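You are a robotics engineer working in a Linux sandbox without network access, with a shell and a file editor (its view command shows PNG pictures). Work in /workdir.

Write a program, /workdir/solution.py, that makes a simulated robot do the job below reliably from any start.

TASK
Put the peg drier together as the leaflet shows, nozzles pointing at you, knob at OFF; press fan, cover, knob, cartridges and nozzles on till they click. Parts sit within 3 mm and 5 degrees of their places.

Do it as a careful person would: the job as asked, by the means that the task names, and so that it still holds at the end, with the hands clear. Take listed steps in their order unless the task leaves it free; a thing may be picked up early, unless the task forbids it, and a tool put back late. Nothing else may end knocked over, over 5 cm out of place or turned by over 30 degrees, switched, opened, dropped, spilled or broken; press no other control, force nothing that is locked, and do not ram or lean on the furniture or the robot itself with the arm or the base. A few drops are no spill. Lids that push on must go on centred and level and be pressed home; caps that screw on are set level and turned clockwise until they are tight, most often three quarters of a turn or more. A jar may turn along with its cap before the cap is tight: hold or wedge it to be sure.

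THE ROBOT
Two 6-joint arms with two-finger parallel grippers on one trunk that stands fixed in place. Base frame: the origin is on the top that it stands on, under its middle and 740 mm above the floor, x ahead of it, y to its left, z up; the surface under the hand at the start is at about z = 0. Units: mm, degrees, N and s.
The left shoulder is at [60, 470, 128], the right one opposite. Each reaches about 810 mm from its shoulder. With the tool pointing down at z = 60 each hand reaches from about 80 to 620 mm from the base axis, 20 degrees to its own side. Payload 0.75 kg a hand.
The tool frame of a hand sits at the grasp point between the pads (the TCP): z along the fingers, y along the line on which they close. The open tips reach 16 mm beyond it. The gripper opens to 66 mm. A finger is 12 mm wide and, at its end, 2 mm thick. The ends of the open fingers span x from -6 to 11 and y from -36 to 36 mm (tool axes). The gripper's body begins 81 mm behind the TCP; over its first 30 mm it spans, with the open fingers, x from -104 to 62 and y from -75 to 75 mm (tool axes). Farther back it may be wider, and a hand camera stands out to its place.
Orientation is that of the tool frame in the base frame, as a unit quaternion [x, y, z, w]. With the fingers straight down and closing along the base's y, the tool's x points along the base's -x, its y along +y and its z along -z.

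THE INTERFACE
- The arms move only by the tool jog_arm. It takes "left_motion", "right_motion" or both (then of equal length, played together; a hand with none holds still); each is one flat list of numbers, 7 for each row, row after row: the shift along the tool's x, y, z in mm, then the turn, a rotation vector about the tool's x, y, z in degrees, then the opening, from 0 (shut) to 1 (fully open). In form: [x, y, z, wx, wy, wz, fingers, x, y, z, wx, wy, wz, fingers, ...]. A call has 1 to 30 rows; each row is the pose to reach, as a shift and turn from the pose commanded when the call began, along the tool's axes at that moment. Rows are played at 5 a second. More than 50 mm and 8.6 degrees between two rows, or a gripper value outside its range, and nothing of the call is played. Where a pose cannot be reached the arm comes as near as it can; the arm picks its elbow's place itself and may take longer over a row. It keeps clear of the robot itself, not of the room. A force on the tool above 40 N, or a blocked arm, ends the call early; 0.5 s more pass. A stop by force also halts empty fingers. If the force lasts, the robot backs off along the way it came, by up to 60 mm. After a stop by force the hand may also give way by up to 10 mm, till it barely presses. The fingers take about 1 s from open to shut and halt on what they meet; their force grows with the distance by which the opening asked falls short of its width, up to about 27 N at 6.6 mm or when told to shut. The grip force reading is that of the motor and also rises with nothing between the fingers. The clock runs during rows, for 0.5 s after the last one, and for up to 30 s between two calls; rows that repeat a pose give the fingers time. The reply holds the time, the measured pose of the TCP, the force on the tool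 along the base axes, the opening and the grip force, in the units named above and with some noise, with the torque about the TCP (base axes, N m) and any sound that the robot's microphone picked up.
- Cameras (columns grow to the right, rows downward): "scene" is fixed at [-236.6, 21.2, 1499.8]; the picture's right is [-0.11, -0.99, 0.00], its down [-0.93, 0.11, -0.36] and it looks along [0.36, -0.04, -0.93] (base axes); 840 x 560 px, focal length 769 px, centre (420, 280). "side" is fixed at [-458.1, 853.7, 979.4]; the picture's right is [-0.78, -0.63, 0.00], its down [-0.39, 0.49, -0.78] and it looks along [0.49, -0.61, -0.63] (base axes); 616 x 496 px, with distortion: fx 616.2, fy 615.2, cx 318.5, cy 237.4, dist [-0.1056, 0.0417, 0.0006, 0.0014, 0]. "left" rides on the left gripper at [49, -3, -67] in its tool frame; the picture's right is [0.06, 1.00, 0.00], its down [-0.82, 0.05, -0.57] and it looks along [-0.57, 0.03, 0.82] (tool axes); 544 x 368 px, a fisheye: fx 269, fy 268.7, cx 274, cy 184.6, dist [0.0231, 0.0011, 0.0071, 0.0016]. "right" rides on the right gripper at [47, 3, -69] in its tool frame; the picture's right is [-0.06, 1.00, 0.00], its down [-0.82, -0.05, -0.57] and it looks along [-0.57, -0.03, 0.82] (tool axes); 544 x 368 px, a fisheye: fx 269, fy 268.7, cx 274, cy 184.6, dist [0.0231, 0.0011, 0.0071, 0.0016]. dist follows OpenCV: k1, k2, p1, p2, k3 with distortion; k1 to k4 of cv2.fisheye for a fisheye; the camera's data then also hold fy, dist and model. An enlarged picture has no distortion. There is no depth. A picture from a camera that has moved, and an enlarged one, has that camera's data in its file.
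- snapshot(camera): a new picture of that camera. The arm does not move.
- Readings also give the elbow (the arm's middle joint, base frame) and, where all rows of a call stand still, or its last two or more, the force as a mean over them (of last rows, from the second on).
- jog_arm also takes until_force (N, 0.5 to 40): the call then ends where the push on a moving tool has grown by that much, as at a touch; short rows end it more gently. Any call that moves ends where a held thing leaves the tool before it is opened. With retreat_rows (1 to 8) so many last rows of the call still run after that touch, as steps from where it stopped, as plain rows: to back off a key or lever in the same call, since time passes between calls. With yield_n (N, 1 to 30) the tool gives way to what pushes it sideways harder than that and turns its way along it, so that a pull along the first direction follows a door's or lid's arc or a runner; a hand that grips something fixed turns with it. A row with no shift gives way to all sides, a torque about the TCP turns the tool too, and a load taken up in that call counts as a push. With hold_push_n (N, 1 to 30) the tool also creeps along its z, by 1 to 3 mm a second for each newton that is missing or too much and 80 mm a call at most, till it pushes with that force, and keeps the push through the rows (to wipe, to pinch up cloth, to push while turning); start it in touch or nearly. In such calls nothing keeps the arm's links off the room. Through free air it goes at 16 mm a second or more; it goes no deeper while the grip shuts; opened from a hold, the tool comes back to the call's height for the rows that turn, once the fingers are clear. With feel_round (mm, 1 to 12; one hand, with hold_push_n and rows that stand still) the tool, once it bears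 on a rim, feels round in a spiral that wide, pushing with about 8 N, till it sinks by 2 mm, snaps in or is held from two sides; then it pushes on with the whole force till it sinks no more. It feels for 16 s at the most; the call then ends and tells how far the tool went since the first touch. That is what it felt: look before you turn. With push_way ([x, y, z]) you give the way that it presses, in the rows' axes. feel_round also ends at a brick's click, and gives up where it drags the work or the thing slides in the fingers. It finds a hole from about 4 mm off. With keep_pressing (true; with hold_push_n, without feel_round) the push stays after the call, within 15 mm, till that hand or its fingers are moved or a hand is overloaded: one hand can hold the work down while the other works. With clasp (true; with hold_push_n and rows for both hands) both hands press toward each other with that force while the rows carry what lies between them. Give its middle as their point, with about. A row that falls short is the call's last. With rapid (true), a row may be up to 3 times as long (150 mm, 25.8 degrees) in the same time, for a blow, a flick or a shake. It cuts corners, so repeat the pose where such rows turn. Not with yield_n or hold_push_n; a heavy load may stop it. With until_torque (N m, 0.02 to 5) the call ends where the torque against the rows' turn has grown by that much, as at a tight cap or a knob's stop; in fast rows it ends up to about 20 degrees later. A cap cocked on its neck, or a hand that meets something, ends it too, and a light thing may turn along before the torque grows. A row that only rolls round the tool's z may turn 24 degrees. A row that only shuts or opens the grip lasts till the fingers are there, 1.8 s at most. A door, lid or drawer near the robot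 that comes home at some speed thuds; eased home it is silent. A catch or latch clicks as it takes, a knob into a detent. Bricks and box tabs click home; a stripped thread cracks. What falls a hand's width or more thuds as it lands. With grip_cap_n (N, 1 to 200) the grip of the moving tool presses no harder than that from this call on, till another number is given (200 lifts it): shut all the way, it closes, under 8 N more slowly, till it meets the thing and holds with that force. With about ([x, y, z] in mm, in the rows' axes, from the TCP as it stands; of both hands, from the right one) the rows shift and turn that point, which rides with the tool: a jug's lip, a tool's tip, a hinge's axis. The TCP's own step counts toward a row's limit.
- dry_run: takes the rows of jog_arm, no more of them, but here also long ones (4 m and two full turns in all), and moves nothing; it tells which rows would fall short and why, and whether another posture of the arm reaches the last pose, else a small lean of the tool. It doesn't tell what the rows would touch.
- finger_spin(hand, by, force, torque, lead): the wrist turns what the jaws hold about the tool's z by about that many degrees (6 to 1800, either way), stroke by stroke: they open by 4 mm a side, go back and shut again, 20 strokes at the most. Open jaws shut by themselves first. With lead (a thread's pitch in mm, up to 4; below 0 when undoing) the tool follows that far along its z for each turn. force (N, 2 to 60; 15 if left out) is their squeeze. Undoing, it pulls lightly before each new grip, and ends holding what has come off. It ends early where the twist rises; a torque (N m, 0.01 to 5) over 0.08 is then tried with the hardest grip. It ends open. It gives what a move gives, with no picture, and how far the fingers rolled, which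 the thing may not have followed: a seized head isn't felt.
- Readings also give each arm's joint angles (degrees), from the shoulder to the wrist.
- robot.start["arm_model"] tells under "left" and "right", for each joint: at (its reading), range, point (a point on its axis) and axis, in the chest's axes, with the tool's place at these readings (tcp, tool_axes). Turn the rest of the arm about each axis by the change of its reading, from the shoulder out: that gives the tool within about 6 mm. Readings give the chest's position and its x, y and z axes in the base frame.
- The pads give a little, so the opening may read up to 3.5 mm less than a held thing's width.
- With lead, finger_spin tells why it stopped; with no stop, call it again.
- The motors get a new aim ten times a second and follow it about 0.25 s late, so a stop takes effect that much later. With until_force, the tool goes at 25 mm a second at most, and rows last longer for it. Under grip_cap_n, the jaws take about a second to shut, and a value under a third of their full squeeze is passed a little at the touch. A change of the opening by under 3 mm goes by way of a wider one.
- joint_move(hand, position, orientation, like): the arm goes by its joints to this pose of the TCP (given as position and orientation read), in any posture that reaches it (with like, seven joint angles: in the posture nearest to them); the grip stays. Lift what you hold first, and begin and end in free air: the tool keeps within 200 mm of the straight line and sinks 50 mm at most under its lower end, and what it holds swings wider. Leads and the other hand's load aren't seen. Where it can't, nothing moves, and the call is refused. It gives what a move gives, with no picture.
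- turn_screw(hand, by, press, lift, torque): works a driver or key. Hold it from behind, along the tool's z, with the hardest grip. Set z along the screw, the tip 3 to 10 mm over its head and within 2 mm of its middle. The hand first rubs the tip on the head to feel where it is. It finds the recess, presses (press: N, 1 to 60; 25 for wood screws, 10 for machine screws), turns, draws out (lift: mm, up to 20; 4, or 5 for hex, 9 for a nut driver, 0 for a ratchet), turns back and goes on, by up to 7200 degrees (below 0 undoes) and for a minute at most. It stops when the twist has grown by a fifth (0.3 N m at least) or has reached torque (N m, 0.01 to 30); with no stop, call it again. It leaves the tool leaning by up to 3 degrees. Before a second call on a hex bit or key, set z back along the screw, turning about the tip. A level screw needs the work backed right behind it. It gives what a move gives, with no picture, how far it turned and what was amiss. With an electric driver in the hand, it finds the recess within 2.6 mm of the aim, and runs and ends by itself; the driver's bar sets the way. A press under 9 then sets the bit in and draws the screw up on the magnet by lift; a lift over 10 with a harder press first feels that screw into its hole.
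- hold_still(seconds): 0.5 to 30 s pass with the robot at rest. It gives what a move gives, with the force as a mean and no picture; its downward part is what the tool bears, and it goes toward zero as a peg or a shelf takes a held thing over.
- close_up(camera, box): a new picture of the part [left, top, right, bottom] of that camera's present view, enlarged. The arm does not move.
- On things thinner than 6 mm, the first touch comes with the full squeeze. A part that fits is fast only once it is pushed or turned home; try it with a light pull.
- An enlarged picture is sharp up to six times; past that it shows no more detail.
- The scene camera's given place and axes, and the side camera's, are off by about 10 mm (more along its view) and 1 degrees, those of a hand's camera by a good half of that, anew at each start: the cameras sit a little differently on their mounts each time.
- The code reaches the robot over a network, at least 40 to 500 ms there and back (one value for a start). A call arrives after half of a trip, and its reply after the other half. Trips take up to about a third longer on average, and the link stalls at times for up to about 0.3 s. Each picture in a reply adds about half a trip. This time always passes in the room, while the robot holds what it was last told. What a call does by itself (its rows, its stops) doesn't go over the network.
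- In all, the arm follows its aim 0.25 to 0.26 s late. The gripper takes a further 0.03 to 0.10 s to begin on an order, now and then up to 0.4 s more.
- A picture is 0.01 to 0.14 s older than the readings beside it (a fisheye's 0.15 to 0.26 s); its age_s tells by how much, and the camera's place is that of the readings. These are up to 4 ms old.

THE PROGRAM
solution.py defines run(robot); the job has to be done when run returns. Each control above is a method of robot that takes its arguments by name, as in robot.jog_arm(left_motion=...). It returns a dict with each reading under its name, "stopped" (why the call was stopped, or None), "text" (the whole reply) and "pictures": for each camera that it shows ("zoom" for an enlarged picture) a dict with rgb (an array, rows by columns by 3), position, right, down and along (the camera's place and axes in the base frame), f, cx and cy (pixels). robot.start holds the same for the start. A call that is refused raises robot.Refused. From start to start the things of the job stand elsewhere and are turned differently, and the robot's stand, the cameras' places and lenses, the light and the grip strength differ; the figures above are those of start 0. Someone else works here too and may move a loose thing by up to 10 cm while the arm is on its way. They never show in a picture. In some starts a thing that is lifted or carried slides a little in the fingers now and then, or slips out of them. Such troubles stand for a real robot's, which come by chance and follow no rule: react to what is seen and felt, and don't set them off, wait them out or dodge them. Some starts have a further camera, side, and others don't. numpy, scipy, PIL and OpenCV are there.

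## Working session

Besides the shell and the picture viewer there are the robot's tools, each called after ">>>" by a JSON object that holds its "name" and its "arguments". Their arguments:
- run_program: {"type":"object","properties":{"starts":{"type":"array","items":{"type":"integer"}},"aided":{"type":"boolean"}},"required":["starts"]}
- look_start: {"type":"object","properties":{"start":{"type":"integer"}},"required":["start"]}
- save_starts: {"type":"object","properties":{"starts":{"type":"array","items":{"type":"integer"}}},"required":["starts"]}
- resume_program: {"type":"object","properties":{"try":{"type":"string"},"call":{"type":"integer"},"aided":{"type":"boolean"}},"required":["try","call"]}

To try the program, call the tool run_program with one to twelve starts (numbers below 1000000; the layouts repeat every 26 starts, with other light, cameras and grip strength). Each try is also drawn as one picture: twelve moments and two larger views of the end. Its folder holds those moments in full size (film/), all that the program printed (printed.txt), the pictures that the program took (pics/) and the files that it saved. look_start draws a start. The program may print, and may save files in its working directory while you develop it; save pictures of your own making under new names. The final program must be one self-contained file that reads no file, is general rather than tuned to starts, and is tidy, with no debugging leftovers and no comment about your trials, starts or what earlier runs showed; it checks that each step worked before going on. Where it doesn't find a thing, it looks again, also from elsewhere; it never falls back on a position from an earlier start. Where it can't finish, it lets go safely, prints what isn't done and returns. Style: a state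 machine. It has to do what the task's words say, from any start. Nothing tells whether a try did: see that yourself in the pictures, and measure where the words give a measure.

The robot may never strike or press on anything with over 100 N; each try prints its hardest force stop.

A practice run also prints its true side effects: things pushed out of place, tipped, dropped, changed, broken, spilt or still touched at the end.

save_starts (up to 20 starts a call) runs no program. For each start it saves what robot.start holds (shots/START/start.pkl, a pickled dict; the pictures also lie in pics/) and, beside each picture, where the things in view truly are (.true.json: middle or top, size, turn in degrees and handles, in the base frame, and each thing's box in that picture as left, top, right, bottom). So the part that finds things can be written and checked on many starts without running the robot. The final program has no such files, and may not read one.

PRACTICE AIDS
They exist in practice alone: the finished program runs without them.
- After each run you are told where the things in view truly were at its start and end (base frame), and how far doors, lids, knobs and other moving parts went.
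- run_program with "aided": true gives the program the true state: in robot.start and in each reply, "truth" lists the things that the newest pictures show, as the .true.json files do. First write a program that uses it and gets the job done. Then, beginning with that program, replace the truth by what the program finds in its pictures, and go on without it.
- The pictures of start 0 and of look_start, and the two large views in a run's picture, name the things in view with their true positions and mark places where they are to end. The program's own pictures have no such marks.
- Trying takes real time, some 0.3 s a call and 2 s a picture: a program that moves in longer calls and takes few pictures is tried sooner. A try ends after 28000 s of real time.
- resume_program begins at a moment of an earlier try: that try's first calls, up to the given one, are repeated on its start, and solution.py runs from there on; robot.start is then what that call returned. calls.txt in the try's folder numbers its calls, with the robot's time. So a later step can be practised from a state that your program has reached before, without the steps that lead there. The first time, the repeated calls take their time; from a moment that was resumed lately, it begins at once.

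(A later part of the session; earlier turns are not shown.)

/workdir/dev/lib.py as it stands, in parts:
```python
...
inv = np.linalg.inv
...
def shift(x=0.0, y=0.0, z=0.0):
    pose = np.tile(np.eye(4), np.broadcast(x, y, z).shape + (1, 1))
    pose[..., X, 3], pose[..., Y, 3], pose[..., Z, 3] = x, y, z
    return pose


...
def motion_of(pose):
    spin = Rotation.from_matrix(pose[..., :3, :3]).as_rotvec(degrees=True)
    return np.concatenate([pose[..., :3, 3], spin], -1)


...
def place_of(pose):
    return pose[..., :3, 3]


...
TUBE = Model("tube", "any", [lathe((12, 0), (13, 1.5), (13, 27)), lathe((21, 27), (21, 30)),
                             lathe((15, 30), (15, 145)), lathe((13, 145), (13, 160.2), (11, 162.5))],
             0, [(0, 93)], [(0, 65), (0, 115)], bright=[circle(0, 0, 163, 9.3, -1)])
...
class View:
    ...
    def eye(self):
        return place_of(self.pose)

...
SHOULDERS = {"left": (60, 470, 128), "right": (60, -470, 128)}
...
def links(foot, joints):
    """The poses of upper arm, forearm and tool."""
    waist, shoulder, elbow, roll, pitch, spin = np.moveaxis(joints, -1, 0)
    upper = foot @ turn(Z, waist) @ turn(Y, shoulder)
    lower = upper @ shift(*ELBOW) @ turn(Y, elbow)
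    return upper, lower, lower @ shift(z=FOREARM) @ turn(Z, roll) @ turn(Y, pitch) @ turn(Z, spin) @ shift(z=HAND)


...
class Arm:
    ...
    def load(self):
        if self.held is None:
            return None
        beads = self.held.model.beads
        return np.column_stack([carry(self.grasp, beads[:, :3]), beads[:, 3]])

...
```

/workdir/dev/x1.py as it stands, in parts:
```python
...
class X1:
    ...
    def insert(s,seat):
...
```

```bash
cd /workdir
ls runs/017_start0 runs/017_start0/fits | head -20; sed -n 1,140p runs/017_start0/log.txt | cut -c1-150
```

```text
runs/017_start0:
calls.txt
film
film.png
fits
log.txt
pics
printed.txt
solution.py
texts.txt

runs/017_start0/fits:
0015_calibrate_base.jpg
0015_calibrate_base.pkl
0017_calibrate_base.jpg
0017_calibrate_base.pkl
0019_calibrate_base.jpg
0019_calibrate_base.pkl
0021_calibrate_base.jpg
0021_calibrate_base.pkl
CALIBRATE #0 t=0
    fit 0015_calibrate_base a=0.93 [ 3.5 -4.1 -6.8  1.1  2.3  0.6]
    fit 0017_calibrate_base a=0.82 [ 12.41  -0.34 -12.56   0.81   0.77   1.72]
    fit 0019_calibrate_base a=0.97 [ 1.74  0.73  1.17 -0.3   0.01 -0.13]
    fit 0021_calibrate_base a=0.97 [-0.42  2.57  2.2   0.02 -0.04  0.03]
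    fit 0024_calibrate_base a=0.97 [ 1.04 -0.7   0.7  -0.03 -0.05  0.02]
    fit 0026_calibrate_base a=0.90 [-0.35 -0.31 -0.39 -0.1  -0.01 -0.03]
    fit 0028_calibrate_base a=0.93 [ 0.37 -0.22  0.22 -0.02  0.02 -0.01]
    fit 0033_calibrate_base a=0.91 [  4.63   6.19 -12.03  -0.58   1.01   0.7 ]
    fit 0035_calibrate_base a=0.96 [-0.32 -0.5   0.77  0.31 -0.15 -0.56]
    fit 0037_calibrate_base a=0.95 [-0.45  0.42 -0.41  0.04  0.02  0.01]
    fit 0040_calibrate_base a=0.93 [ 1.31  1.07 -0.68  0.1  -0.08 -0.04]
    fit 0042_calibrate_base a=0.91 [-0.02 -0.15  0.28  0.01  0.05  0.05]
    fit 0044_calibrate_base a=0.80 [ 0.5  -0.25  0.19 -0.06 -0.05 -0.09]
    fit 0046_calibrate_base a=0.93 [-0.19 -0.53  0.1  -0.04 -0.35 -0.09]
    truth-goal [-3.83 -0.48  0.  ] yaw 0.5 tilt 0
SURVEY #46 t=102
    missing [] base [408.83 -46.52  62.  ] -96.5
    truth-goal [-3.83 -0.48  0.  ] yaw 0.5 tilt 0
SEARCH #57 t=111
PLAN #57 t=111
  == left fan [239. 459.  16.] tilt 0 lean 25 head 0.0 cost 1.3 seat [  0.  45. -20.] cpu 0.1
APPROACH #57 t=111
    fit 0059_sight_fan a=0.94 [ 1.55  0.55  0.49 -0.01 -0.01 -0.  ]
    fit 0059_sight_fan a=0.94 [-0.06  0.44  0.49 -0.01 -0.01 -0.  ]
PICK #59 t=138
      ease #61 miss [ 0.16 -0.3  -0.01] rot [-0.08 -0.01  0.43] F [-0. -1.  4.]
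      ease #62 miss [ 0.78 -0.8   0.01] rot [0.15 0.24 0.27] F [ 2. -0.  4.]
    opening 12.4
LINE_UP #64 t=147
    fit 0067_measure_held_fan a=0.84 [ 0.51  0.98 -0.41 -0.78 -0.46 -2.39]
    fit 0067_measure_held_fan a=0.85 [ 0.74  1.15 -0.27 -1.93 -1.07  0.95]
    fit 0068_measure_base_base a=0.93 [ 0.12  0.11  0.43 -0.12  0.1  -0.03]
ENTER #69 t=158
      ease #70 miss [-1.   -0.11 -5.33] rot [ 0.15 -0.25  0.22] h 26.7 off [-1.   -0.11] F [ 2. -3.  5.]
      ease #71 miss [ 0.29  1.03 -3.42] rot [ 0.35 -0.67 -0.12] h 20.6 off [0.29 1.03] F [ 5. -5.  5.]
      ease #72 miss [ 1.61  1.95 -7.49] rot [ 0.55 -0.51  0.21] h 16.5 off [1.61 1.95] F [ 15. -22.   1.]
      ease #73 miss [-1.78 -0.38 -7.99] rot [ 0.1  -0.48  0.  ] h 16.0 off [-1.78 -0.38] F [ 16. -25.  -1.]
      ease #74 miss [-0.91  0.14 -4.71] rot [ 0.02 -0.57 -0.19] h 19.3 off [-0.91  0.14] F [ 1. -0. -6.]
      ease #75 miss [-0.76  0.01 -4.18] rot [ 0.04 -0.44 -0.15] h 19.8 off [-0.76  0.01] F [ 0.  0. -6.]
      ease #76 miss [ 0.17  0.82 -1.2 ] rot [ 0.05 -0.01  0.29] h 12.8 off [0.17 0.82] F [ 15. -23.   3.]
PRESS #76 t=166
      press(3,) #77 miss [-0.01 -0.94  6.32] rot [-0.1   0.55 -0.02] h 12.1 off [ 0.16 -0.12] F [-1.  2. 11.]
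      press(9,) #78 miss [ 0.05 -0.16  6.97] rot [-0.12  0.42 -0.07] h 12.1 off [ 0.21 -0.28] F [-3.  4. 16.]
      press(15,) #79 miss [-2.69 -0.29 -4.03] rot [-0.06 -0.58 -0.1 ] h 1.1 off [-2.48 -0.56] F [ 5. -6. 15.]
      press(15,) #80 miss [ 0.42 -0.07  0.18] rot [-0.15 -0.06 -0.17] h 0.2 off [-2.06 -0.63] F [ 14. -18.  18.]
      press(21,) #81 miss [0.08 0.11 0.14] rot [-0.05  0.17 -0.36] h 0.1 off [-1.98 -0.53] F [-2.  5. 15.]
      press(27,) #82 miss [-0.16  0.17 -0.18] rot [-0.19  0.09 -0.39] h -0.2 off [-2.14 -0.35] F [ 12. -16.  23.]
      press(-10,) #83 miss [ 0.31 -1.81  1.08] rot [0.15 0.42 0.17] h 0.9 off [-1.83 -2.16] F [  9. -15.  -2.]
CHECK #83 t=180
   ! time_s: 181.3 | heard: snap
    fit 0087_measure_base_base a=0.92 [ 0.02 -0.18 -0.1  -0.1   0.02 -0.04]
    fit 0088_check_fan a=0.00 [ 0.  0.  0.  0.  0. -0.]
    truth-goal [-3.65  0.49 -0.43] yaw 104.5 tilt 0
PLAN #88 t=185
  == left filter [128. 238.  13.] tilt 0 lean 25 head 300.0 cost 2.0 seat [ 0. 45. -7.] cpu 0.2
APPROACH #88 t=185
    fit 0090_sight_filter a=1.00 [ 1.48  0.87 -0.56  0.04  0.07  0.  ]
    fit 0090_sight_filter a=1.00 [-0.63  0.58 -0.56  0.04  0.07  0.  ]
PICK #90 t=193
      ease #92 miss [-0.97  0.68 -1.3 ] rot [ 0.11 -0.16 -0.1 ] F [ 2. -2.  4.]
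      ease #93 miss [-0.23 -1.67  1.1 ] rot [ 0.18 -0.3   0.04] F [-0. -1.  5.]
    opening 49.1
LINE_UP #95 t=202
    fit 0097_measure_held_filter a=0.92 [-1.08  2.15  0.33 -1.4  -0.8  -2.75]
    fit 0098_measure_base_base a=0.92 [ 0.08  0.13  0.22 -0.14 -0.06 -0.06]
ENTER #99 t=211
      ease #100 miss [-1.54  0.39 -6.27] rot [ 0.09 -0.64 -0.02] h 12.7 off [-1.54  0.39] F [ 1. -1.  4.]
      ease #101 miss [-0.88  0.13 -5.73] rot [-0.23 -0.31  0.22] h 5.3 off [-0.88  0.13] F [ 15. -22.   2.]
      ease #102 miss [-0.33  0.28 -1.58] rot [ 0.13 -0.18 -0.09] h 9.4 off [-0.33  0.28] F [ 0.  0. -4.]
      ease #103 miss [ 0.21 -0.04 -0.96] rot [ 0.17 -0.07 -0.08] h 10.0 off [ 0.21 -0.04] F [-4.  5. -6.]
      ease #104 miss [ 0.72 -0.55  4.02] rot [-0.05  0.38 -0.17] h 5.0 off [ 0.72 -0.55] F [ 14. -20.   4.]
      ease #105 miss [-0.43 -0.45 -2.76] rot [-0.06 -0.1  -0.17] h 16.2 off [-0.73 -0.15] F [-2.  2. -6.]
      ease #106 miss [ 0.72 -0.54  0.87] rot [-0.03  0.12  0.01] h 11.9 off [ 0.42 -0.24] F [ 11. -15.   2.]
      ease #107 miss [ 0.26 -0.46  0.46] rot [-0.17  0.05 -0.02] h 11.5 off [-0.04 -0.16] F [ 0.  1. -2.]
      ease #108 miss [ 0.16 -0.47  0.46] rot [-0.17  0.05 -0.02] h 11.5 off [-0.14 -0.17] F [ 6. -8. -0.]
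      ease #109 miss [ 0.06 -0.37  0.36] rot [-0.17  0.05 -0.01] h 11.4 off [-0.24 -0.07] F [ 5. -8. -0.]
      ease #110 miss [-0.08 -0.34  0.33] rot [-0.2  -0.05 -0.03] h 11.3 off [-0.38 -0.04] F [ 4. -8. -2.]
      ease #111 miss [-0.03 -0.56  3.94] rot [-0.27  0.45 -0.21] h 4.9 off [-0.33 -0.26] F [ 13. -19.   5.]
      ease #112 miss [-1.83 -1.28 -3.57] rot [-0.06 -0.12  0.36] h 15.4 off [-1.83 -0.38] F [-13.  18.  -3.]
      ease #113 miss [-1.34 -0.9  -3.06] rot [-0.03 -0.03  0.26] h 7.9 off [-1.34  0.  ] F [ 4. -6.  5.]
      ease #114 miss [-1.25 -0.91 -3.19] rot [ 0.02 -0.16  0.42] h 7.8 off [-1.25 -0.01] F [-11.  16.  -4.]
      ease #115 miss [-1.26 -0.94 -3.18] rot [ 0.1  -0.18  0.03] h 7.8 off [-1.26 -0.04] F [-10.  12.  -3.]
      ease #116 miss [-1.26 -1.15 -0.28] rot [ 0.   -0.14 -0.01] h 10.7 off [-1.26 -0.25] F [ 3. -7. -3.]
      ease #117 miss [-0.89 -0.92 -3.38] rot [-0.14 -0.09  0.12] h 7.6 off [-0.89 -0.02] F [ 16. -24.   2.]
      ease #118 miss [-0.94 -0.94  3.87] rot [-0.04  0.13 -0.05] h 4.9 off [-0.94 -0.04] F [ 12. -18.   2.]
      ease #119 miss [-1.34 -1.18 -3.77] rot [-0.39 -0.1  -0.35] h 15.2 off [-1.04 -0.28] F [-2.  1. -7.]
      ease #120 miss [-0.61 -1.1   0.18] rot [-0.17  0.18  0.14] h 11.2 off [-0.31 -0.2 ] F [ 14. -20.   2.]
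      ease #121 miss [-0.8  -0.85 -0.73] rot [-0.09  0.13  0.28] h 10.3 off [-0.5   0.05] F [ 15. -23.   2.]
      ease #122 miss [-0.95 -1.06  3.17] rot [0.03 0.1  0.28] h 14.2 off [-0.65 -0.16] F [  7. -13.   1.]
      ease #123 miss [ 0.53 -1.05  2.14] rot [-0.11  0.5   0.41] h 13.1 off [ 0.83 -0.15] F [  5. -10.   0.]
      ease #124 miss [ 0.08 -0.97  1.73] rot [-0.03  0.38 -0.2 ] h 12.7 off [ 0.38 -0.07] F [ 14. -20.   2.]
      ease #125 miss [ 0.65 -1.19  3.58] rot [0.1  0.68 0.14] h 4.6 off [ 0.95 -0.29] F [  5. -10.  14.]
      ease #126 miss [-1.41 -1.13 -9.77] rot [-0.09 -0.59 -0.2 ] h 9.2 off [-1.11 -0.23] F [-14.  18.  -4.]
      ease #127 miss [-0.96 -1.11 -3.56] rot [-0.04 -0.49  0.24] h 7.4 off [-0.66 -0.21] F [  7. -15.   3.]
      ease #128 miss [-1.06 -1.14 -6.46] rot [-0.01 -0.02  0.17] h 4.5 off [-0.76 -0.24] F [ 17. -25.   0.]
      ease #129 miss [-1.29 -1.   -5.48] rot [-0.04 -0.13  0.16] h 5.5 off [-0.99 -0.1 ] F [ 4. -9. -6.]
      ease #130 miss [-0.87 -1.1  -0.97] rot [-0.1  -0.09  0.  ] h 10.0 off [-0.57 -0.2 ] F [-1. -1. -6.]
      ease #131 miss [-0.71 -1.28  1.25] rot [ 0.09 -0.03 -0.22] h 12.3 off [-0.41 -0.38] F [-4.  4. -7.]
      ease #132 miss [-0.55 -1.28  3.94] rot [-0.08  0.5   0.1 ] h 4.9 off [-0.25 -0.38] F [ 12. -22.   4.]
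      ease #133 miss [-1.27 -1.1  -7.17] rot [-0.07 -0.1  -0.15] h 11.8 off [-0.97 -0.2 ] F [-12.  16.  -5.]
      ease #134 miss [-1.75 -1.18 -4.2 ] rot [-0.22 -0.21  0.33] h 6.8 off [-1.45 -0.28] F [ 4. -7.  4.]
      ease #135 miss [-1.36 -0.85 -2.52] rot [-0.17 -0.32 -0.05] h 8.5 off [-1.06  0.05] F [-13.  17.  -3.]
      ease #136 miss [-1.03 -1.31  0.51] rot [-0.21 -0.17 -0.18] h 11.5 off [-0.73 -0.41] F [  6. -12.  -1.]
      ease #137 miss [-0.27 -1.11 -1.57] rot [-0.07 -0.1  -0.14] h 9.4 off [ 0.03 -0.21] F [ 3. -7. -4.]
      ease #138 miss [-0.48 -1.11 -1.47] rot [-0.07 -0.1  -0.14] h 9.5 off [-0.18 -0.21] F [  6. -12.  -1.]
      ease #139 miss [-0.1  -1.26  3.76] rot [0.06 0.57 0.13] h 4.8 off [ 0.2  -0.36] F [ 13. -21.   5.]
LINE_UP #140 t=253
    fit 0143_measure_held_filter a=0.93 [ 0.04  0.05 -0.05 -0.63 -1.71 -0.39]
    fit 0144_measure_base_base a=0.92 [-0.15  0.41  0.5  -0.15 -0.09 -0.05]
ENTER #145 t=260
      ease #146 miss [-1.06 -0.24 -4.12] rot [-0.13 -0.26  0.14] h 14.9 off [-1.06 -0.24] F [-0. -2.  4.]
      ease #147 miss [-1.82 -0.4  -1.68] rot [ 0.1  -0.58  0.22] h 9.3 off [-1.82 -0.4 ] F [-3.  6.  2.]
      ease #148 miss [-0.98 -0.12 -5.74] rot [ 0.18 -0.36  0.15] h 5.3 off [-0.98 -0.12] F [  8. -13.   0.]
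      ease #149 miss [-0.56 -0.2  -6.02] rot [ 0.1  -0.22  0.14] h 5.0 off [-0.56 -0.2 ] F [ 10. -17.  -1.]
      ease #150 miss [-0.43 -0.67 -2.78] rot [ 0.12 -0.08 -0.25] h 8.2 off [-0.43 -0.67] F [-1.  1. -7.]
      ease #151 miss [-0.49 -0.3  -2.18] rot [ 0.14 -0.09  0.17] h 8.8 off [-0.49 -0.3 ] F [-2.  1. -7.]
      ease #152 miss [-0.47 -0.26  4.09] rot [ 0.06  0.31 -0.04] h 5.1 off [-0.47 -0.26] F [ 13. -19.   4.]
      ease #153 miss [-0.6  -0.69 -1.76] rot [-0.21  0.04 -0.11] h 17.2 off [-0.   -0.39] F [  5. -10.  -2.]
      ease #154 miss [-1.09 -1.01 -0.66] rot [-0.37  0.09  0.03] h 10.3 off [-0.49 -0.71] F [  8. -13.  -1.]
      ease #155 miss [-1.08 -1.1  -0.32] rot [-0.05  0.22 -0.14] h 10.7 off [-0.48 -0.8 ] F [-1.  0. -4.]
      ease #156 miss [-1.07 -0.7   0.18] rot [-0.05  0.22 -0.14] h 11.2 off [-0.47 -0.4 ] F [ 2. -5. -4.]
      ease #157 miss [-1.03 -0.78  2.17] rot [-0.07  0.2   0.47] h 13.2 off [-0.43 -0.48] F [-5.  6. -6.]
      ease #158 miss [-0.16 -0.96  2.22] rot [0.05 0.42 0.28] h 13.2 off [ 0.44 -0.66] F [  6. -12.   2.]
      ease #159 miss [-0.21 -1.78  2.83] rot [0.02 0.55 0.47] h 3.8 off [ 0.39 -1.48] F [-1. -1. 10.]
PRESS #159 t=274
      press(3,) #160 miss [0.14 0.01 3.71] rot [0.2  0.47 0.63] h 3.7 off [ 0.53 -1.48] F [-8. 11.  8.]
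      press(9,) #161 miss [-0.21  0.22  3.58] rot [0.17 0.33 1.1 ] h 3.6 off [ 0.32 -1.26] F [ 4. -7. 17.]
      press(15,) #162 miss [ 0.01 -0.18  3.3 ] rot [0.07 0.49 1.23] h 3.3 off [ 0.33 -1.44] F [  9. -14.  22.]
      press(21,) #163 miss [-0.22 -0.05  2.78] rot [0.19 0.33 1.  ] h 2.8 off [ 0.11 -1.48] F [  8. -12.  24.]
      press(27,) #164 miss [-1.17  0.69  0.08] rot [ 0.09 -0.13  0.79] h 0.1 off [-1.06 -0.79] F [  7. -10.  23.]
      press(27,) #165 miss [-1.87  0.99 -5.11] rot [ 0.07 -0.61  0.67] h -5.1 off [-2.93  0.21] F [ 14. -21.  23.]
      press(27,) #166 miss [-0.48  0.35 -5.89] rot [ 0.09 -0.51  0.68] h -5.9 off [-3.41  0.55] F [ 17. -24.  22.]
CHECK #166 t=283
    fit 0170_measure_base_base a=0.75 [-0.2   0.1   0.4  -0.05 -0.12  0.01]
    fit 0171_check_filter a=0.86 [-1.09 -2.23  1.78 -8.57  3.53  0.69]
  SETBACK the filter does not sit in its place #171
    truth-goal [-4.38  0.17  2.5 ] yaw 160.5 tilt 13
RECOVER #171 t=288
SURVEY #173 t=291
```

View /workdir/runs/017_start0/film.png

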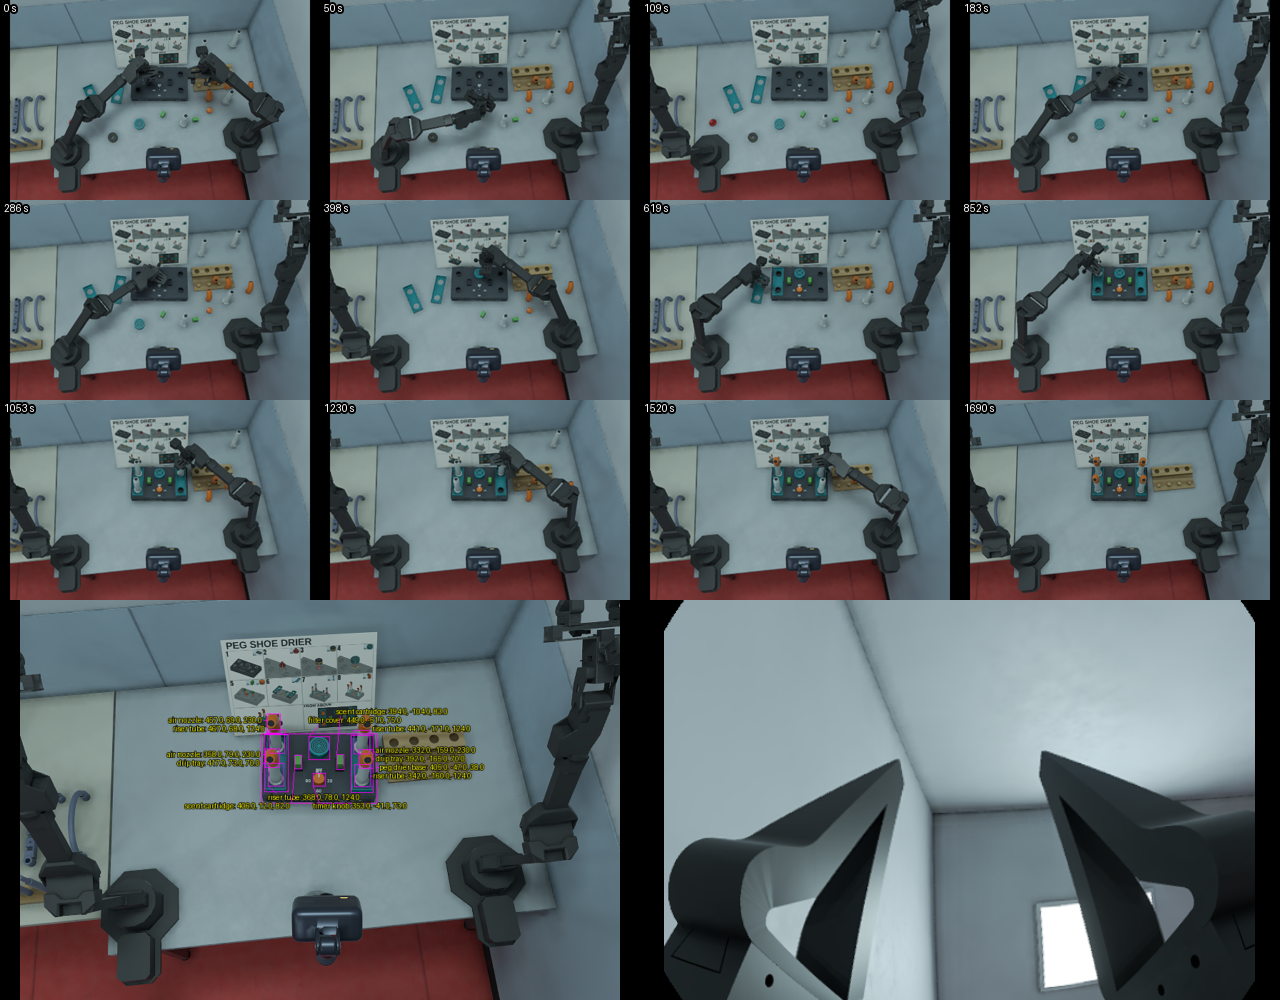

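```bash
cd /workdir; for s in 0 3 10 2; do stat -c '%y %n' runs/017_start$s/fits/0015* runs/017_start$s/log.txt runs/017_start$s/film.png | cut -c12-19,36-; done; sed -n 70,76p runs/017_start0/calls.txt | cut -c1-400; ls dev/*.py | head -50; ls runs/*/*.pkl
```

```text
20:10:19 runs/017_start0/fits/0015_calibrate_base.jpg
20:10:19 runs/017_start0/fits/0015_calibrate_base.pkl
20:44:51 runs/017_start0/log.txt
00:00:00 runs/017_start0/film.png
20:10:24 runs/017_start3/fits/0015_calibrate_base.jpg
20:10:24 runs/017_start3/fits/0015_calibrate_base.pkl
20:49:33 runs/017_start3/log.txt
00:00:00 runs/017_start3/film.png
20:53:49 runs/017_start10/log.txt
00:00:00 runs/017_start10/film.png
20:10:19 runs/017_start2/fits/0015_calibrate_base.jpg
20:10:19 runs/017_start2/fits/0015_calibrate_base.pkl
21:03:41 runs/017_start2/log.txt
00:00:00 runs/017_start2/film.png
70 159.6 s jog_arm
71 160.4 s jog_arm
72 161.4 s jog_arm
73 162.6 s jog_arm
74 163.6 s jog_arm
75 164.5 s jog_arm
76 165.5 s jog_arm
dev/dbg.py
dev/ed.py
dev/fake.py
dev/harness.py
dev/k0.py
dev/lib.py
dev/m1.py
dev/m2.py
dev/m3.py
dev/m4.py
dev/m5.py
dev/m6.py
dev/m7.py
dev/m8.py
dev/p1.py
dev/p2.py
dev/p3.py
dev/p4.py
dev/plan_test.py
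dev/sh.py
dev/t1.py
dev/t10.py
dev/t11.py
dev/t2.py
dev/t3.py
dev/t4.py
dev/t5.py
dev/t6.py
dev/t7.py
dev/t8.py
dev/t9.py
dev/v0.py
dev/x1.py
dev/x2.py
dev/x3.py
dev/x4.py
runs/006_start12/log.pkl
runs/006_start15/log.pkl
runs/006_start2/log.pkl
runs/006_start8/log.pkl
runs/007_start2/log.pkl
runs/008_start2/log.pkl
runs/009_start14/state69.pkl
runs/009_start21/state133.pkl
runs/009_start21/state156.pkl
runs/009_start21/state186.pkl
runs/009_start21/state214.pkl
runs/009_start21/state246.pkl
runs/009_start21/state277.pkl
runs/009_start21/state67.pkl
runs/009_start21/state99.pkl
runs/013_start2/log.pkl
runs/014_start3/log.pkl
runs/014_start6/log.pkl
runs/016_start10/cal.pkl
runs/016_start11/cal.pkl
runs/016_start14/cal.pkl
runs/016_start16/cal.pkl
runs/016_start17/cal.pkl
runs/016_start18/cal.pkl
runs/016_start2/cal.pkl
runs/016_start23/cal.pkl
runs/016_start24/cal.pkl
runs/016_start25/cal.pkl
runs/016_start35/cal.pkl
runs/016_start5/cal.pklstat: cannot statx 'runs/017_start10/fits/0015*': No such file or directory
```

```bash
cd /workdir; cat dev/x3.py; sed -n 1,25p dev/m7.py; sed -n 1,25p dev/m8.py
```

```text
def run(robot):
    r=Logged(robot); arms=[Arm(r,h) for h in SHOULDERS]; log=[]; g=np.random.default_rng(int(abs(robot.start['left_position'][0]*10)))
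    for a in arms:
        a.follow([PARKED]); P=links(a.side,PARKED)[2]; a.note(r.joint_move(hand=a.side,position=place_of(P).tolist(),orientation=Rotation.from_matrix(P[:3,:3]).as_quat().tolist())); a.aim=P
    def jog(a,qs):
        rep=a.jog(links(a.side,np.array(qs))[2]); log.append(dict(side=a.side,cmd=qs[-1],q=a.joints,F=np.r_[rep[a.side+'_ft_force'],rep[a.side+'_ft_torque']],T=a.tool,ja=rep[a.side+'_joint angles'],tag=tag))
    for n in range(6):
      for a in arms:
        sg=1 if a.side=='left' else -1
        while True:
            G=shift(g.uniform(200,380),sg*g.uniform(120,300),g.uniform(200,230))@turn(Z,g.uniform(0,360))@turn(Y,180+g.uniform(-30,30))
            qs=solve(a.side,shift(z=np.array([0,50]))@G)
            if slack(qs).min()>8: break
        tip=np.array([0,0,g.choice([30,126.])]); tipof=lambda T:carry(T,[tip])[0]
        for v in g.permutation(4):
            FRICTION[:]=0; a.bias=SAG.copy(); a.follow([solve(a.side,shift(g.uniform(-15,15),g.uniform(-15,15),50)@G)]); bias=np.array([0,-.3,-.2,0,0,0]); way=0; errs=[]
            last=a.joints; Hs=(28,19,13,8,4,0)
            for i,h in enumerate(Hs):
                tag=(n,v,h,tip[2]); q=solve(a.side,shift(z=h)@G); c0=solve(a.side,a.aim); k=3 if i==0 else 2
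                jog(a,list(np.linspace(c0,q+bias,k+1)[1:])+[q+bias]*int(v==3))
                e=tipof(shift(z=h)@G)-tipof(a.tool); errs.append(e); log[-1]['e']=e
                if v==0 or i==0: d=(q-a.joints)*(1 if i<2 else .8)
                else:
                    J=np.array([tipof(links(a.side,q+.01*np.eye(6)[j])[2])-tipof(links(a.side,q)[2]) for j in range(3)]).T*100
                    d=np.r_[np.linalg.solve(J.T@J+.3*np.eye(3),J.T@(e*[1,1,.6])),0,0,0]*(1 if i<2 else .8)
                if v==2 and i+1<len(Hs):
                    need=d[0]+solve(a.side,shift(z=Hs[i+1])@G)[0]-q[0]
                    if i==0: way=np.sign(a.joints[0]-last[0])
                    if abs(need)>.035 and np.sign(need)!=way: way=np.sign(need); d[0]+=way*.12
                bias=bias+d
            _pk.dump(log,open('log.pkl','wb'))
import sys; sys.path.insert(0,'dev')
from k0 import *
np.set_printoptions(linewidth=200,suppress=True,precision=2)
def jac(s,q):
    R1=rz(q[0]); R2=R1@ry(q[1]); e=SH[s]+R2@UP; R3=R2@ry(q[2]); w=e+R3[:,2]*L2; R4=R3@rz(q[3]); R5=R4@ry(q[4]); p=w+R5[:,2]*L3
    P=[SH[s],SH[s],e,w,w,w]; A=[R1[:,2],R1[:,1],R1[:,1],R3[:,2],R4[:,1],R5[:,2]]
    return np.array([[*np.cross(a,p-o),*a] for a,o in zip(A,P)]).T
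def gfe(s,q):
    a=q[1]; b=q[1]+q[2]; z=fk(s,q)[:3,2]; u=np.array([np.cos(q[0]),np.sin(q[0]),0])
    return np.array([np.sin(a+.196),np.sin(b),z@u])
for h in SH:
  E=[];TQ=[];G=[];S=[]
  for st in (2,12,15):
    L=pickle.load(open(f'runs/006_start{st}/log.pkl','rb')); cmd=None
    for j,(n,k,r) in enumerate(L):
        if n=='joint_move' and k['hand']==h: cmd=T(Rot.from_quat(k['orientation']).as_matrix(),k['position'])
        if n=='jog_arm' and h+'_motion' in k and cmd is not None:
            x=np.array(k[h+'_motion'][-7:]); q0=ik(h,cmd); cmd=cmd@T(ex(x[3:6]*D),x[:3]); q1=ik(h,cmd); q=ik(h,pose(r,h))
            if L[min(j+1,len(L)-1)][0]=='snapshot':
                E.append((q1-q)/D); TQ.append(jac(h,q).T@np.r_[np.array(r[h+'_ft_force'])/1000,r[h+'_ft_torque']]); G.append(gfe(h,q)); S.append(np.sign(q1-q0))
  E,TQ,G,S=map(np.array,(E,TQ,G,S))
  for i in range(6):
    A=np.c_[TQ[:,i],G] if i in(1,2,4) else np.c_[TQ[:,i]]; c=np.linalg.lstsq(A,E[:,i],rcond=None)[0]
    A2=np.c_[S[:,i],G] if i in(1,2,4) else np.c_[S[:,i]]; c2=np.linalg.lstsq(A2,E[:,i],rcond=None)[0]
    print(h,i,'deg/Nm,grav',c,'res',(A@c-E[:,i]).std().round(2),'of',E[:,i].std().round(2),'tau std',TQ[:,i].std().round(2),'| sign,grav',c2,(A2@c2-E[:,i]).std().round(2))
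import sys; sys.path.insert(0,'dev')
from v0 import *
from m2 import coarse
np.set_printoptions(linewidth=200,suppress=True,precision=2)
L=pickle.load(open(sys.argv[1]+'/log.pkl','rb')); h='right'; B=T(rz(-97*D),[402,-58,62])
G=dict(sx=120.,sy=50.,ch=7.,ro=16.5,ri=13.3,wy=45.,wr=26,fx=58.1,fy=-4.5,fh=13.6,fa=12.,fb=18.5,fai=9.5,fbi=15.5)
prev=None;M0=None
CAMT=inv(pose(L[0][2],h))@campose(L[0][2]['pictures'][h])@dT(np.array([-0.24,2.58,4.24,-0.36*D,-0.22*D,0]))
for i,(n,k,r) in enumerate(L):
    if 'left_position' in r: last=r
    if n=='mark':
        s=k['s']; qc=ik(h,k['cmd']); q=ik(h,pose(last,h))
        if s!=prev: print(); print(s); q0=q; qc0=qc; prev=s; e0=None
        ex_=''
        if i+1<len(L) and L[i+1][0]=='close_up':
            p=Pic(L[i+1][2]['pictures']['zoom']); m=cv2.dilate(cv2.morphologyEx((p.g<30).astype('f4'),cv2.MORPH_OPEN,np.ones((25,25))),np.ones((15,15)))
            C=totrue(h,pose(last,h))@CAMT; M,res,H,_=fit_base(p,inv(C)@B,m,(8,5,3,2,2),G)
            Tt=B@inv(M)@inv(CAMT); Tr=totrue(h,pose(last,h)); e=np.r_[Tt[:3,3]-Tr[:3,3],rv(Tt[:3,:3]@Tr[:3,:3].T)/D]
            if e0 is None: e0=e
            ex_=e-e0
        if s[0]=='j':
            j=int(s[1]); print(f'({(qc-qc0)[j]/D:.2f} {(q-q0)[j]/D:.2f})',ex_[:3] if len(ex_) else '',end=' ')
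        else: print(k['cmd'][:3,3],pose(last,h)[:3,3],(qc-q)/D,last[h+'_ft_force'],ex_)
```

```bash
cd /workdir; export OMP_NUM_THREADS=1; cat > dev/m9.py <<'E'
import sys; sys.path.insert(0,'/workdir/dev')
from dbg import *
for run in ('014_start3','014_start6'):
  L=pickle.load(open(f'/workdir/runs/{run}/log.pkl','rb'))
  for side in SHOULDERS:
    l=[e for e in L if e['side']==side]; foot=shift(*SHOULDERS[side]); Q=np.array([e['q'] for e in l]); C=np.array([e['cmd'] for e in l]); TQ=[]
    for e in l:
        T=links(foot,e['q']+.01*np.eye(7,6))[2]; J=np.c_[(place_of(T[:6])-place_of(T[6]))/1000,np.radians(motion_of(T[:6]@inv(T[6]))[:,3:])]/np.radians(.01); TQ.append(J@e['F'])
    TQ=np.array(TQ); E=C-Q; a=np.radians(Q[:,1]); b=np.radians(Q[:,1]+Q[:,2]); T=links(foot,Q)[2]; u=np.c_[np.cos(np.radians(Q[:,0])),np.sin(np.radians(Q[:,0]))]; G=np.c_[np.sin(a+.196),np.sin(b),(T[:,:2,2]*u).sum(1)]
    dq=np.diff(Q,axis=0,prepend=Q[:1]); print(run,side,len(l))
    for j in range(6):
        A=np.c_[TQ[:,j],G,np.ones(len(l))] if j in (1,2,4) else np.c_[TQ[:,j],np.ones(len(l))]; c=np.linalg.lstsq(A,E[:,j],rcond=None)[0]
        up,dn=dq[:,j]>.15,dq[:,j]<-.15
        print(' ',j,c,'res',(A@c-E[:,j]).std().round(3),'| E up %.2f±%.2f dn %.2f±%.2f'%(E[up,j].mean(),E[up,j].std(),E[dn,j].mean(),E[dn,j].std()),'tau up %.2f±%.2f dn %.2f±%.2f'%(TQ[up,j].mean(),TQ[up,j].std(),TQ[dn,j].mean(),TQ[dn,j].std()))
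E
python dev/m9.py
```

```text
014_start3 left 144
  0 [-0.26 -0.01] res 0.191 | E up 0.09±0.25 dn -0.07±0.21 tau up -0.22±0.27 dn -0.07±0.26
  1 [ -0.85  -1.69 -36.57  -1.17  35.59] res 0.242 | E up -0.45±0.53 dn -0.99±0.69 tau up -0.85±0.61 dn -0.29±0.62
  2 [ -0.05  -0.16  26.53  -0.13 -26.59] res 0.195 | E up 0.00±0.19 dn -0.22±0.21 tau up -2.02±0.86 dn -1.56±0.99
  3 [ 0.07 -0.02] res 0.121 | E up -0.03±0.09 dn -0.02±0.13 tau up 0.12±0.15 dn 0.10±0.19
  4 [  0.06   0.16 -10.67  -0.17  10.35] res 0.201 | E up -0.15±0.20 dn -0.34±0.20 tau up -0.41±0.95 dn -0.73±0.88
  5 [-1.76 -0.07] res 0.189 | E up -0.02±0.20 dn -0.07±0.17 tau up -0.01±0.03 dn 0.01±0.02
014_start3 right 144
  0 [-0.08 -0.04] res 0.172 | E up 0.02±0.21 dn -0.01±0.21 tau up -0.34±0.37 dn -0.32±0.38
  1 [-0.74 -1.25 -9.32 -1.07  8.35] res 0.197 | E up -0.33±0.40 dn -0.58±0.63 tau up -1.15±0.56 dn -0.71±0.61
  2 [  0.01   0.    11.9    0.23 -11.82] res 0.177 | E up 0.03±0.19 dn -0.06±0.17 tau up -2.11±0.66 dn -1.91±0.82
  3 [-0.03  0.15] res 0.155 | E up 0.19±0.18 dn 0.20±0.20 tau up 0.18±0.17 dn 0.23±0.17
  4 [  0.    -0.03 -13.9   -0.41  13.66] res 0.171 | E up -0.15±0.16 dn -0.23±0.20 tau up -0.65±0.80 dn -0.73±0.72
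  5 [ 0.76 -0.08] res 0.206 | E up 0.03±0.20 dn -0.10±0.19 tau up 0.00±0.03 dn -0.00±0.03
014_start6 left 144
  0 [-0.1  -0.07] res 0.153 | E up -0.06±0.16 dn -0.14±0.19 tau up -0.13±0.25 dn 0.07±0.20
  1 [ -0.68  -1.84 -42.29  -1.16  41.39] res 0.267 | E up -0.59±0.45 dn -1.26±0.64 tau up -1.00±0.50 dn -0.35±0.58
  2 [-0.06 -0.2  -1.65 -0.15  1.63] res 0.22 | E up 0.07±0.22 dn -0.04±0.25 tau up -2.25±0.91 dn -1.52±0.98
  3 [0.13 0.02] res 0.149 | E up 0.02±0.12 dn 0.01±0.15 tau up 0.03±0.11 dn -0.00±0.15
  4 [ 0.03  0.19  2.14 -0.02 -2.4 ] res 0.21 | E up -0.18±0.20 dn -0.25±0.22 tau up -0.32±0.88 dn -0.99±0.92
  5 [-0.23 -0.06] res 0.23 | E up -0.07±0.25 dn -0.05±0.21 tau up -0.01±0.03 dn -0.00±0.03
014_start6 right 144
  0 [-0.02 -0.03] res 0.165 | E up -0.02±0.20 dn -0.11±0.18 tau up 0.00±0.33 dn 0.14±0.31
  1 [ -0.86  -1.12 -23.21  -0.38  22.  ] res 0.278 | E up -0.54±0.58 dn -0.99±0.67 tau up -0.95±0.69 dn -0.58±0.61
  2 [ -0.1   -0.39  20.85  -0.4  -21.04] res 0.208 | E up -0.03±0.21 dn -0.23±0.32 tau up -2.60±0.86 dn -2.25±1.40
  3 [ 0.32 -0.02] res 0.149 | E up -0.08±0.13 dn -0.11±0.10 tau up 0.02±0.10 dn -0.01±0.23
  4 [  0.06   0.22 -22.73   0.1   22.58] res 0.185 | E up -0.03±0.22 dn -0.16±0.19 tau up -0.98±1.20 dn -1.18±0.88
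  5 [-1.06  0.03] res 0.185 | E up 0.07±0.18 dn 0.01±0.16 tau up -0.01±0.02 dn 0.01±0.02
```

```bash
cd /workdir; cat > dev/brief.py <<'E'
"""one line per move from log.txt"""
import sys,re
for d in sys.argv[1:]:
    print('##',d); out=[]; st=''
    for l in open(f'/workdir/runs/{d}/log.txt'):
        l=l.rstrip(); w=l.split()
        if l[0].isalpha():
            st=w[0]
            if st=='APPROACH': out.append(f"\n{w[1]} {cur}")
            if st=='ENTER': out.append(' E')
            if st=='PRESS': out.append(' P')
            if st in('TURN_BASE','EXAMINE','SURVEY'): out.append(' '+st[:4]+w[1])
        elif w[0]=='==': cur=f"{w[1][0].upper()} {w[2][:4]} L{w[w.index('lean')+1]} H{w[w.index('head')+1][:-2]} "+(re.sub(r'\s+',' ',l[l.index('seat'):l.index('cpu')]).replace('.','')[5:-1] if 'seat' in w else 'table')
        elif w[0]=='fit' and st!='CALIBRATE' and 'sight' not in w[1] and 'examine' not in w[1]: out.append(' '+w[1].split('_')[-2][0]+w[2][4:] if w[2][2]=='0' else ' '+w[1].split('_')[-2][0]+'99')
        elif w[0]=='SETBACK': out.append(' !!'+' '.join(w[1:])[:50])
        elif w[0].startswith('press'): out.append('.')
        elif w[0]=='ease' and st=='ENTER': out.append(',')
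        elif w[0]=='!' and 'heard' in l: out.append('<'+l.split('heard: ')[1][:5]+'>')
    print(''.join(re.sub(r',{6,}',lambda m:f',x{len(m[0])}',''.join(out))))
E
python dev/brief.py 017_start0 017_start3
```

```text
## 017_start0
 SURV#46
#57 L fan L25 H0 [ 0 45 -20] h84 h85 b93 E,x7 P.......<snap> b92 c00
#88 L filt L25 H300 [ 0 45 -7] h92 b92 E,x40 h93 b92 E,x14 P....... b75 c86 !!the filter does not sit in its place #171 SURV#173
#184 R filt L12 H60 [ 0 45 -7] h87 b91 E,,, P. b83 c80
#204 R cove L12 H225 [ 0 45 0] h98 b96 E,x7 P.<snap>. b93 c99
#232 L cart L-12 H270 [-581 -45 0 ] h86 b87 E,,,,, P<snap>. b80 c99
#260 R cart L25 H90 [581 -45 0 ] h86 b92 E,x14 P...<snap>. b90 c99
#299 R knob L0 H45 [ 0 -52 0] h90 b94 E,x6<snap>, P b91 c97
#325 L tray L12 H270 [-120 0 0] h88 b99 E,x20 P.. b98 c96
#364 L tray L0 H270 table h98
#383 R tray L12 H270 [120 0 0] h92 b99 E,x33 h92 b99 E,x48 h91 b99 E,x14 P.. b95 c96
#510 L tube L-25 H285 [-120 50 -20] h94 b99 E,x7 P... b86 c86 !!the tube does not sit in its place #540 SURV#542
#552 L tube L25 H75 [-120 50 -20] h99 b99 E,x7 P... b84 c99
#583 R tube L-35 H60 [-120 -50 -20] h92 b99 E,x11 P....... h94 b95 E,x7 P... b99 c88
#636 R tube L-12 H75 [120 50 -20] h90 b99 E,x7 P........ h90 b99 E,x12 P........ h89 b99 E,x17 P........ !!the tube does not go home #718 SURV#720 h88
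#739 R tube L12 H300 [120 50 -20] h96 b97 E,x42 h97 b98 E,,,, P........ h93 b87 E,,,,, P.... b88 c97
#829 R tube L-25 H0 [120 -50 -20] h95 b99 E,x7 P.... b85 c98 !!the tube does not sit in its place #861 SURV#863
#873 R tube L0 H180 [120 -50 -20] h90 b99 E,x7 P... b83 c81
#899 R nozz L-12 H240 table h87
#916 L nozz L-25 H75 [-120 50 125] h92 b99 u97 E,x7 P<snap>. b99 c97
#942 R nozz L-25 H105 [120 50 125] h82 h82 b98 u99 E,,,,, P.<snap>. b89 c95
#967 R nozz L-12 H240 table h84 h84
#987 L nozz L-12 H75 [-120 -50 125] h94 b94 u91 E,x7 P.<snap>. b97 c99
#1013 R nozz L12 H285 [120 -50 125] h93 b99 u69 E,x25 h93 b99 u98 E,,, P.<snap>. b84 c99
## 017_start3
 SURV#44
#52 L fan L25 H300 [ 0 45 -20] h93 b95 E,,,,, P.........<snap><pop> b94 c00
#83 L filt L25 H315 [ 0 45 -7] h90 b93 E,x14 P.. b82 c98
#117 R cove L12 H300 [ 0 45 0] h99 b96 E,x14 P<snap>. b91 c99
#150 R cart L25 H180 [-581 -45 0 ] h94 b92 E,x7 P.<snap>. b92 c99
#178 R cart L0 H270 [581 -45 0 ] h86 b91 E,x27 P.<snap>. b87 c99
#223 R knob L0 H165 [ 0 -52 0] h91 b93 E,x21 P<snap>. b93 c96
#262 L tray L12 H270 [-120 0 0] h99 b99 E,x38 h99 b99 E,x62 h99 b99 E,x14 P. b99 c97
#404 L tray L0 H270 table h88
#423 R tray L12 H270 [120 0 0] h94 b99 E,x7 P. b95 c92
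#451 L tube L-25 H240 [-120 50 -20] h95 b99 E,x10 P........ h92 b99 E,x7 P........ h94 b99 E,x7 P........ !!the tube does not go home #521 SURV#523 h82 h83
#539 L tube L25 H60 [-120 50 -20] h90 b92 E,x41 h87 b94 E,x7 P... b99 c98 !!the tube does not sit in its place #612 SURV#614
#622 L tube L25 H135 [-120 50 -20] h98 b99 E,,, P... b88 c99
#651 R tube L-12 H0 [120 50 -20] h92 b99 E,x7 P........ h91 b99 E,,, P........ h86 b99 E,x60 P...... !!the tube does not go home #765 SURV#767 h70 h70 !!the tube is not where it was #784 SURV#786
#793 R tube L12 H165 [120 50 -20] h98 b97 E,x40 h99 b87 E,x52 h28 h65 b78 E,x84 !!the tube does not go home #994 SURV#996 h68 h93
#1020 R tube L-25 H0 [120 50 -20] h95 b99 E,x21 P... b99 c85 EXAM#1063
#1067 L tube L-48 H345 table h92
#1083 L tube L-12 H285 [-120 -50 -20] h98 b97 E,x7 P... b67 b50 c99 !!the tube does not sit in its place #1109 SURV#1111
#1118 L tube L12 H135 [-120 -50 -20] h95 b99 E,x7 P... b99 c99 EXAM#1147 !!no tube can be brought to its place #1151 SURV#1153 !!no tube can be brought to its place #1160 SURV#1162 !!no tube can be brought to its place #1168 SURV#1170 !!no tube can be brought to its place #1176 SURV#1178 !!no tube can be brought to its place #1184 SURV#1186 !!no tube can be brought to its place #1192
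```

```bash
cd /workdir; python dev/brief.py 017_start2 017_start10 | cut -c1-330
```

```text
## 017_start2
 SURV#46
#56 L fan L35 H60 [ 0 45 -20] h90 b91 E,x7 P.<snap>. b90 c00
#81 L filt L25 H210 [ 0 45 -7] h93 b94 E,x41 h86 b91 E,x28 P... b81 c95
#181 R cove L12 H315 [ 0 45 0] h99 b90 E,,,,, P.<snap>. b89 c99
#205 R cart L12 H0 [-581 -45 0 ] h99 b95 E,x21 P.<snap>. b94 c99 EXAM#246
#250 R cart L-90 H0 table h99
#266 R cart L-60 H0 table h98
#285 R cart L0 H90 [581 -45 0 ] h83 h83 b87 E,x7 P.<snap>. b90 c99
#311 R knob L0 H285 [ 0 -52 0] h99 b99 E,x34 P..<snap>. b96 c98
#366 L tray L12 H270 [-120 0 0] h99 b99 E,x41 h99 b98 E,,, P. b94 c99
#432 L tray L0 H270 table h97
#451 R tray L12 H270 [120 0 0] h98 b99 E,x42 h99 b99 E,x14 P. b94 c96
#531 R tube L-35 H330 [-120 50 -20] h99 b00 b50 E,x42 h97 b82 E,x58 h98 b00 b28 !!the base is not where it was #653 SURV#656 h95
#676 L tube L-25 H75 [-120 50 -20] h94 b26 b44 !!the base is not where it was #687 SURV#690 h81 h80
#709 L tube L25 H255 [-120 50 -20] h60 h91 b90 E,x35 h41 h63 b35 b52 E,x7 P....... h60 h69 b26 b99 E,x82 !!the tube does not go home #864 SURV#866 h59 h69
#888 L tube L25 H255 [-120 50 -20] h95 b98 E,x38 h97 b99 E,x7 P........ h93 b99 E,x80 !!the tube does not go home #1043 SURV#1045 h65 h88 !!the tube is not where it was #1064 SURV#1066
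#1076 R tube L-35 H315 [-120 50 -20] h92 b99 E,x7 P.. b99 c89
#1102 R tube L-35 H300 [-120 -50 -20] h92 b00 b00 !!the base is not where it was #1112 SURV#1114 h90
#1134 L tube L-25 H90 [-120 -50 -20] h89 b99 E,,,,, P........ h90 b99 E,x7 P........ h91 b99 E,x14 P........ !!the tube does not go home #1210 SURV#1212 h87
#1231 L tube L12 H270 [-120 -50 -20] h97 b99 E,,, P... b99 c94 EXAM#1256
#1260 R tube L35 H180 [120 50 -20] h91 b99 E,,, P... b86 c97 !!the tube does not sit in its place #1283 SURV#1285
#1296 R tube L-12 H45 [120 50 -20] h95 b95 E,x7 P... b99 c99 !!the tube does not sit in its place #1323 SURV#1325
#1335 R tube L-12 H315 [120 50 -20] h96 b99 E,x7 P... b74 b74 c96 EXAM#1361
#1365 R tube L75 H180 table h88
#1381 R tube L-12 H345 [120 -50 -20] h97 b95 E,x7 P........ h98 b92 E,x7 P... b55 b84 c26 !!the tube does not sit in its place #1430 SURV#1432
#1442 R tube L12 H210 [120 -50 -20] h95 b96 E,x38 h33 h73 b86 E,x42 P..... b89 c38 !!the tube does not sit in its place #1549 SURV#1551
#1562 R tube L0 H315 [120 -50 -20] !!the tube is not where it was #1564 SURV#1566 !!no tube can be brought to its place #1579 SURV#1581 !!no tube can be brought to its place #1593 SURV#1595 !!no tube can be brought to its place #1607 SURV#1609 !!no tube can be brought to its place #1622 SURV#1624 !!no tube can be brought to its 
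## 017_start10
 SURV#41
#47 L tray L0 H270 table h97
#64 L cove L0 H345 table h98 TURN#80 b83 b99 !!stopped in row 4 (right hand): the force on the to SURV#97 TURN#105 b81 b99 !!stopped in row 3 (right hand): the force on the to SURV#124 TURN#133 b99 b97 !!stopped in row 3 (right hand): the arm was blocked SURV#157 TURN#165 b99 b99 !!stopped in row 3 (right hand): the force on the
#192 L fan L12 H330 [ 0 45 -20] h98 b98 E,,, P..<snap >. b96 c00
#215 L filt L12 H330 [ 0 45 -7] h91 b99 E,x14 P.. b82 c79 !!the filter does not sit in its place #251 SURV#253
#259 R filt L48 H120 [ 0 45 -7] h78 h79 b99 E,,,,, P. b75 c81
#284 L cove L12 H195 [ 0 45 0] h99 b83 E,x21 P..<snap >. b99 c99
#327 R cart L0 H270 [581 -45 0 ] h87 b93 E,,,, P<snap >. b94 c99
#348 R cart L12 H180 [-581 -45 0 ] h99 b98 E,x7 P.<snap >. b99 c99
#376 R knob L0 H150 [ 0 -52 0] h95 b98 E,x11 P.<snap >. b98 c98
#407 L tray L0 H270 table h97
#426 R tray L12 H90 [120 0 0] h97 b00 b21 !!the base is not where it was #437 SURV#439 h98
#455 R tray L12 H90 [120 0 0] h92 b99 E,x7 P. b99 c98
#481 L tray L12 H270 [-120 0 0] h99 b99 E,x7 P. b97 c99
#507 R tube L-35 H60 [-120 50 -20] h99 b00 b41 !!the base is not where it was #522 SURV#524 h86
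#539 L tube L-35 H285 [-120 50 -20] h97 b99 E,x7 P.... b99 c98
#568 R tube L-12 H105 [120 50 -20] h95 b99 E,x7 P... b84 c96 !!the tube does not sit in its place #598 SURV#600
#605 R tube L-12 H300 [120 50 -20] h92 b99 E,x7 P...... h76 h93 b99 E,x7 P...... h71 h74 b99 E,x84 !!the tube does not go home #737 SURV#740 h71 h88
#754 R tube L12 H120 [120 50 -20] h93 b99 E,, !!stopped in row 6 (right hand): the force on the to SURV#776 h25 h45 !!the tube does not show in the hand #786 SURV#788 h33 h45 !!the tube does not show in the hand #796 SURV#798 h29 h46 !!the tube does not show in the hand #805 SURV#807 h33 h42 !!the tube does not show in the hand 
#851 R tube L-25 H30 [120 50 -20] h95 b99 E,x7 !!stopped in row 12 (right hand): the force on the t SURV#877 h51 h81 !!the tube is not where it was #892 SURV#894
#899 R tube L12 H270 [120 50 -20]
#901 R tube L12 H270 [120 50 -20] h99 b99 E,x7 P... b99 c93 EXAM#927
#931 R tube L-90 H15 table h97
#948 R tube L-12 H15 [120 -50 -20] h97 b99 E,x11 P.... b99 c98 !!the tube does not sit in its place #980 SURV#982
#987 R tube L-12 H285 [120 -50 -20] h97 b99 E,,,,, P.... b99 c99 !!no tube can be brought to its place #1012 SURV#1014 !!no tube can be brought to its place #1019 SURV#1021 !!no tube can be brought to its place #1027 SURV#1029 !!no tube can be brought to its place #1033
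```

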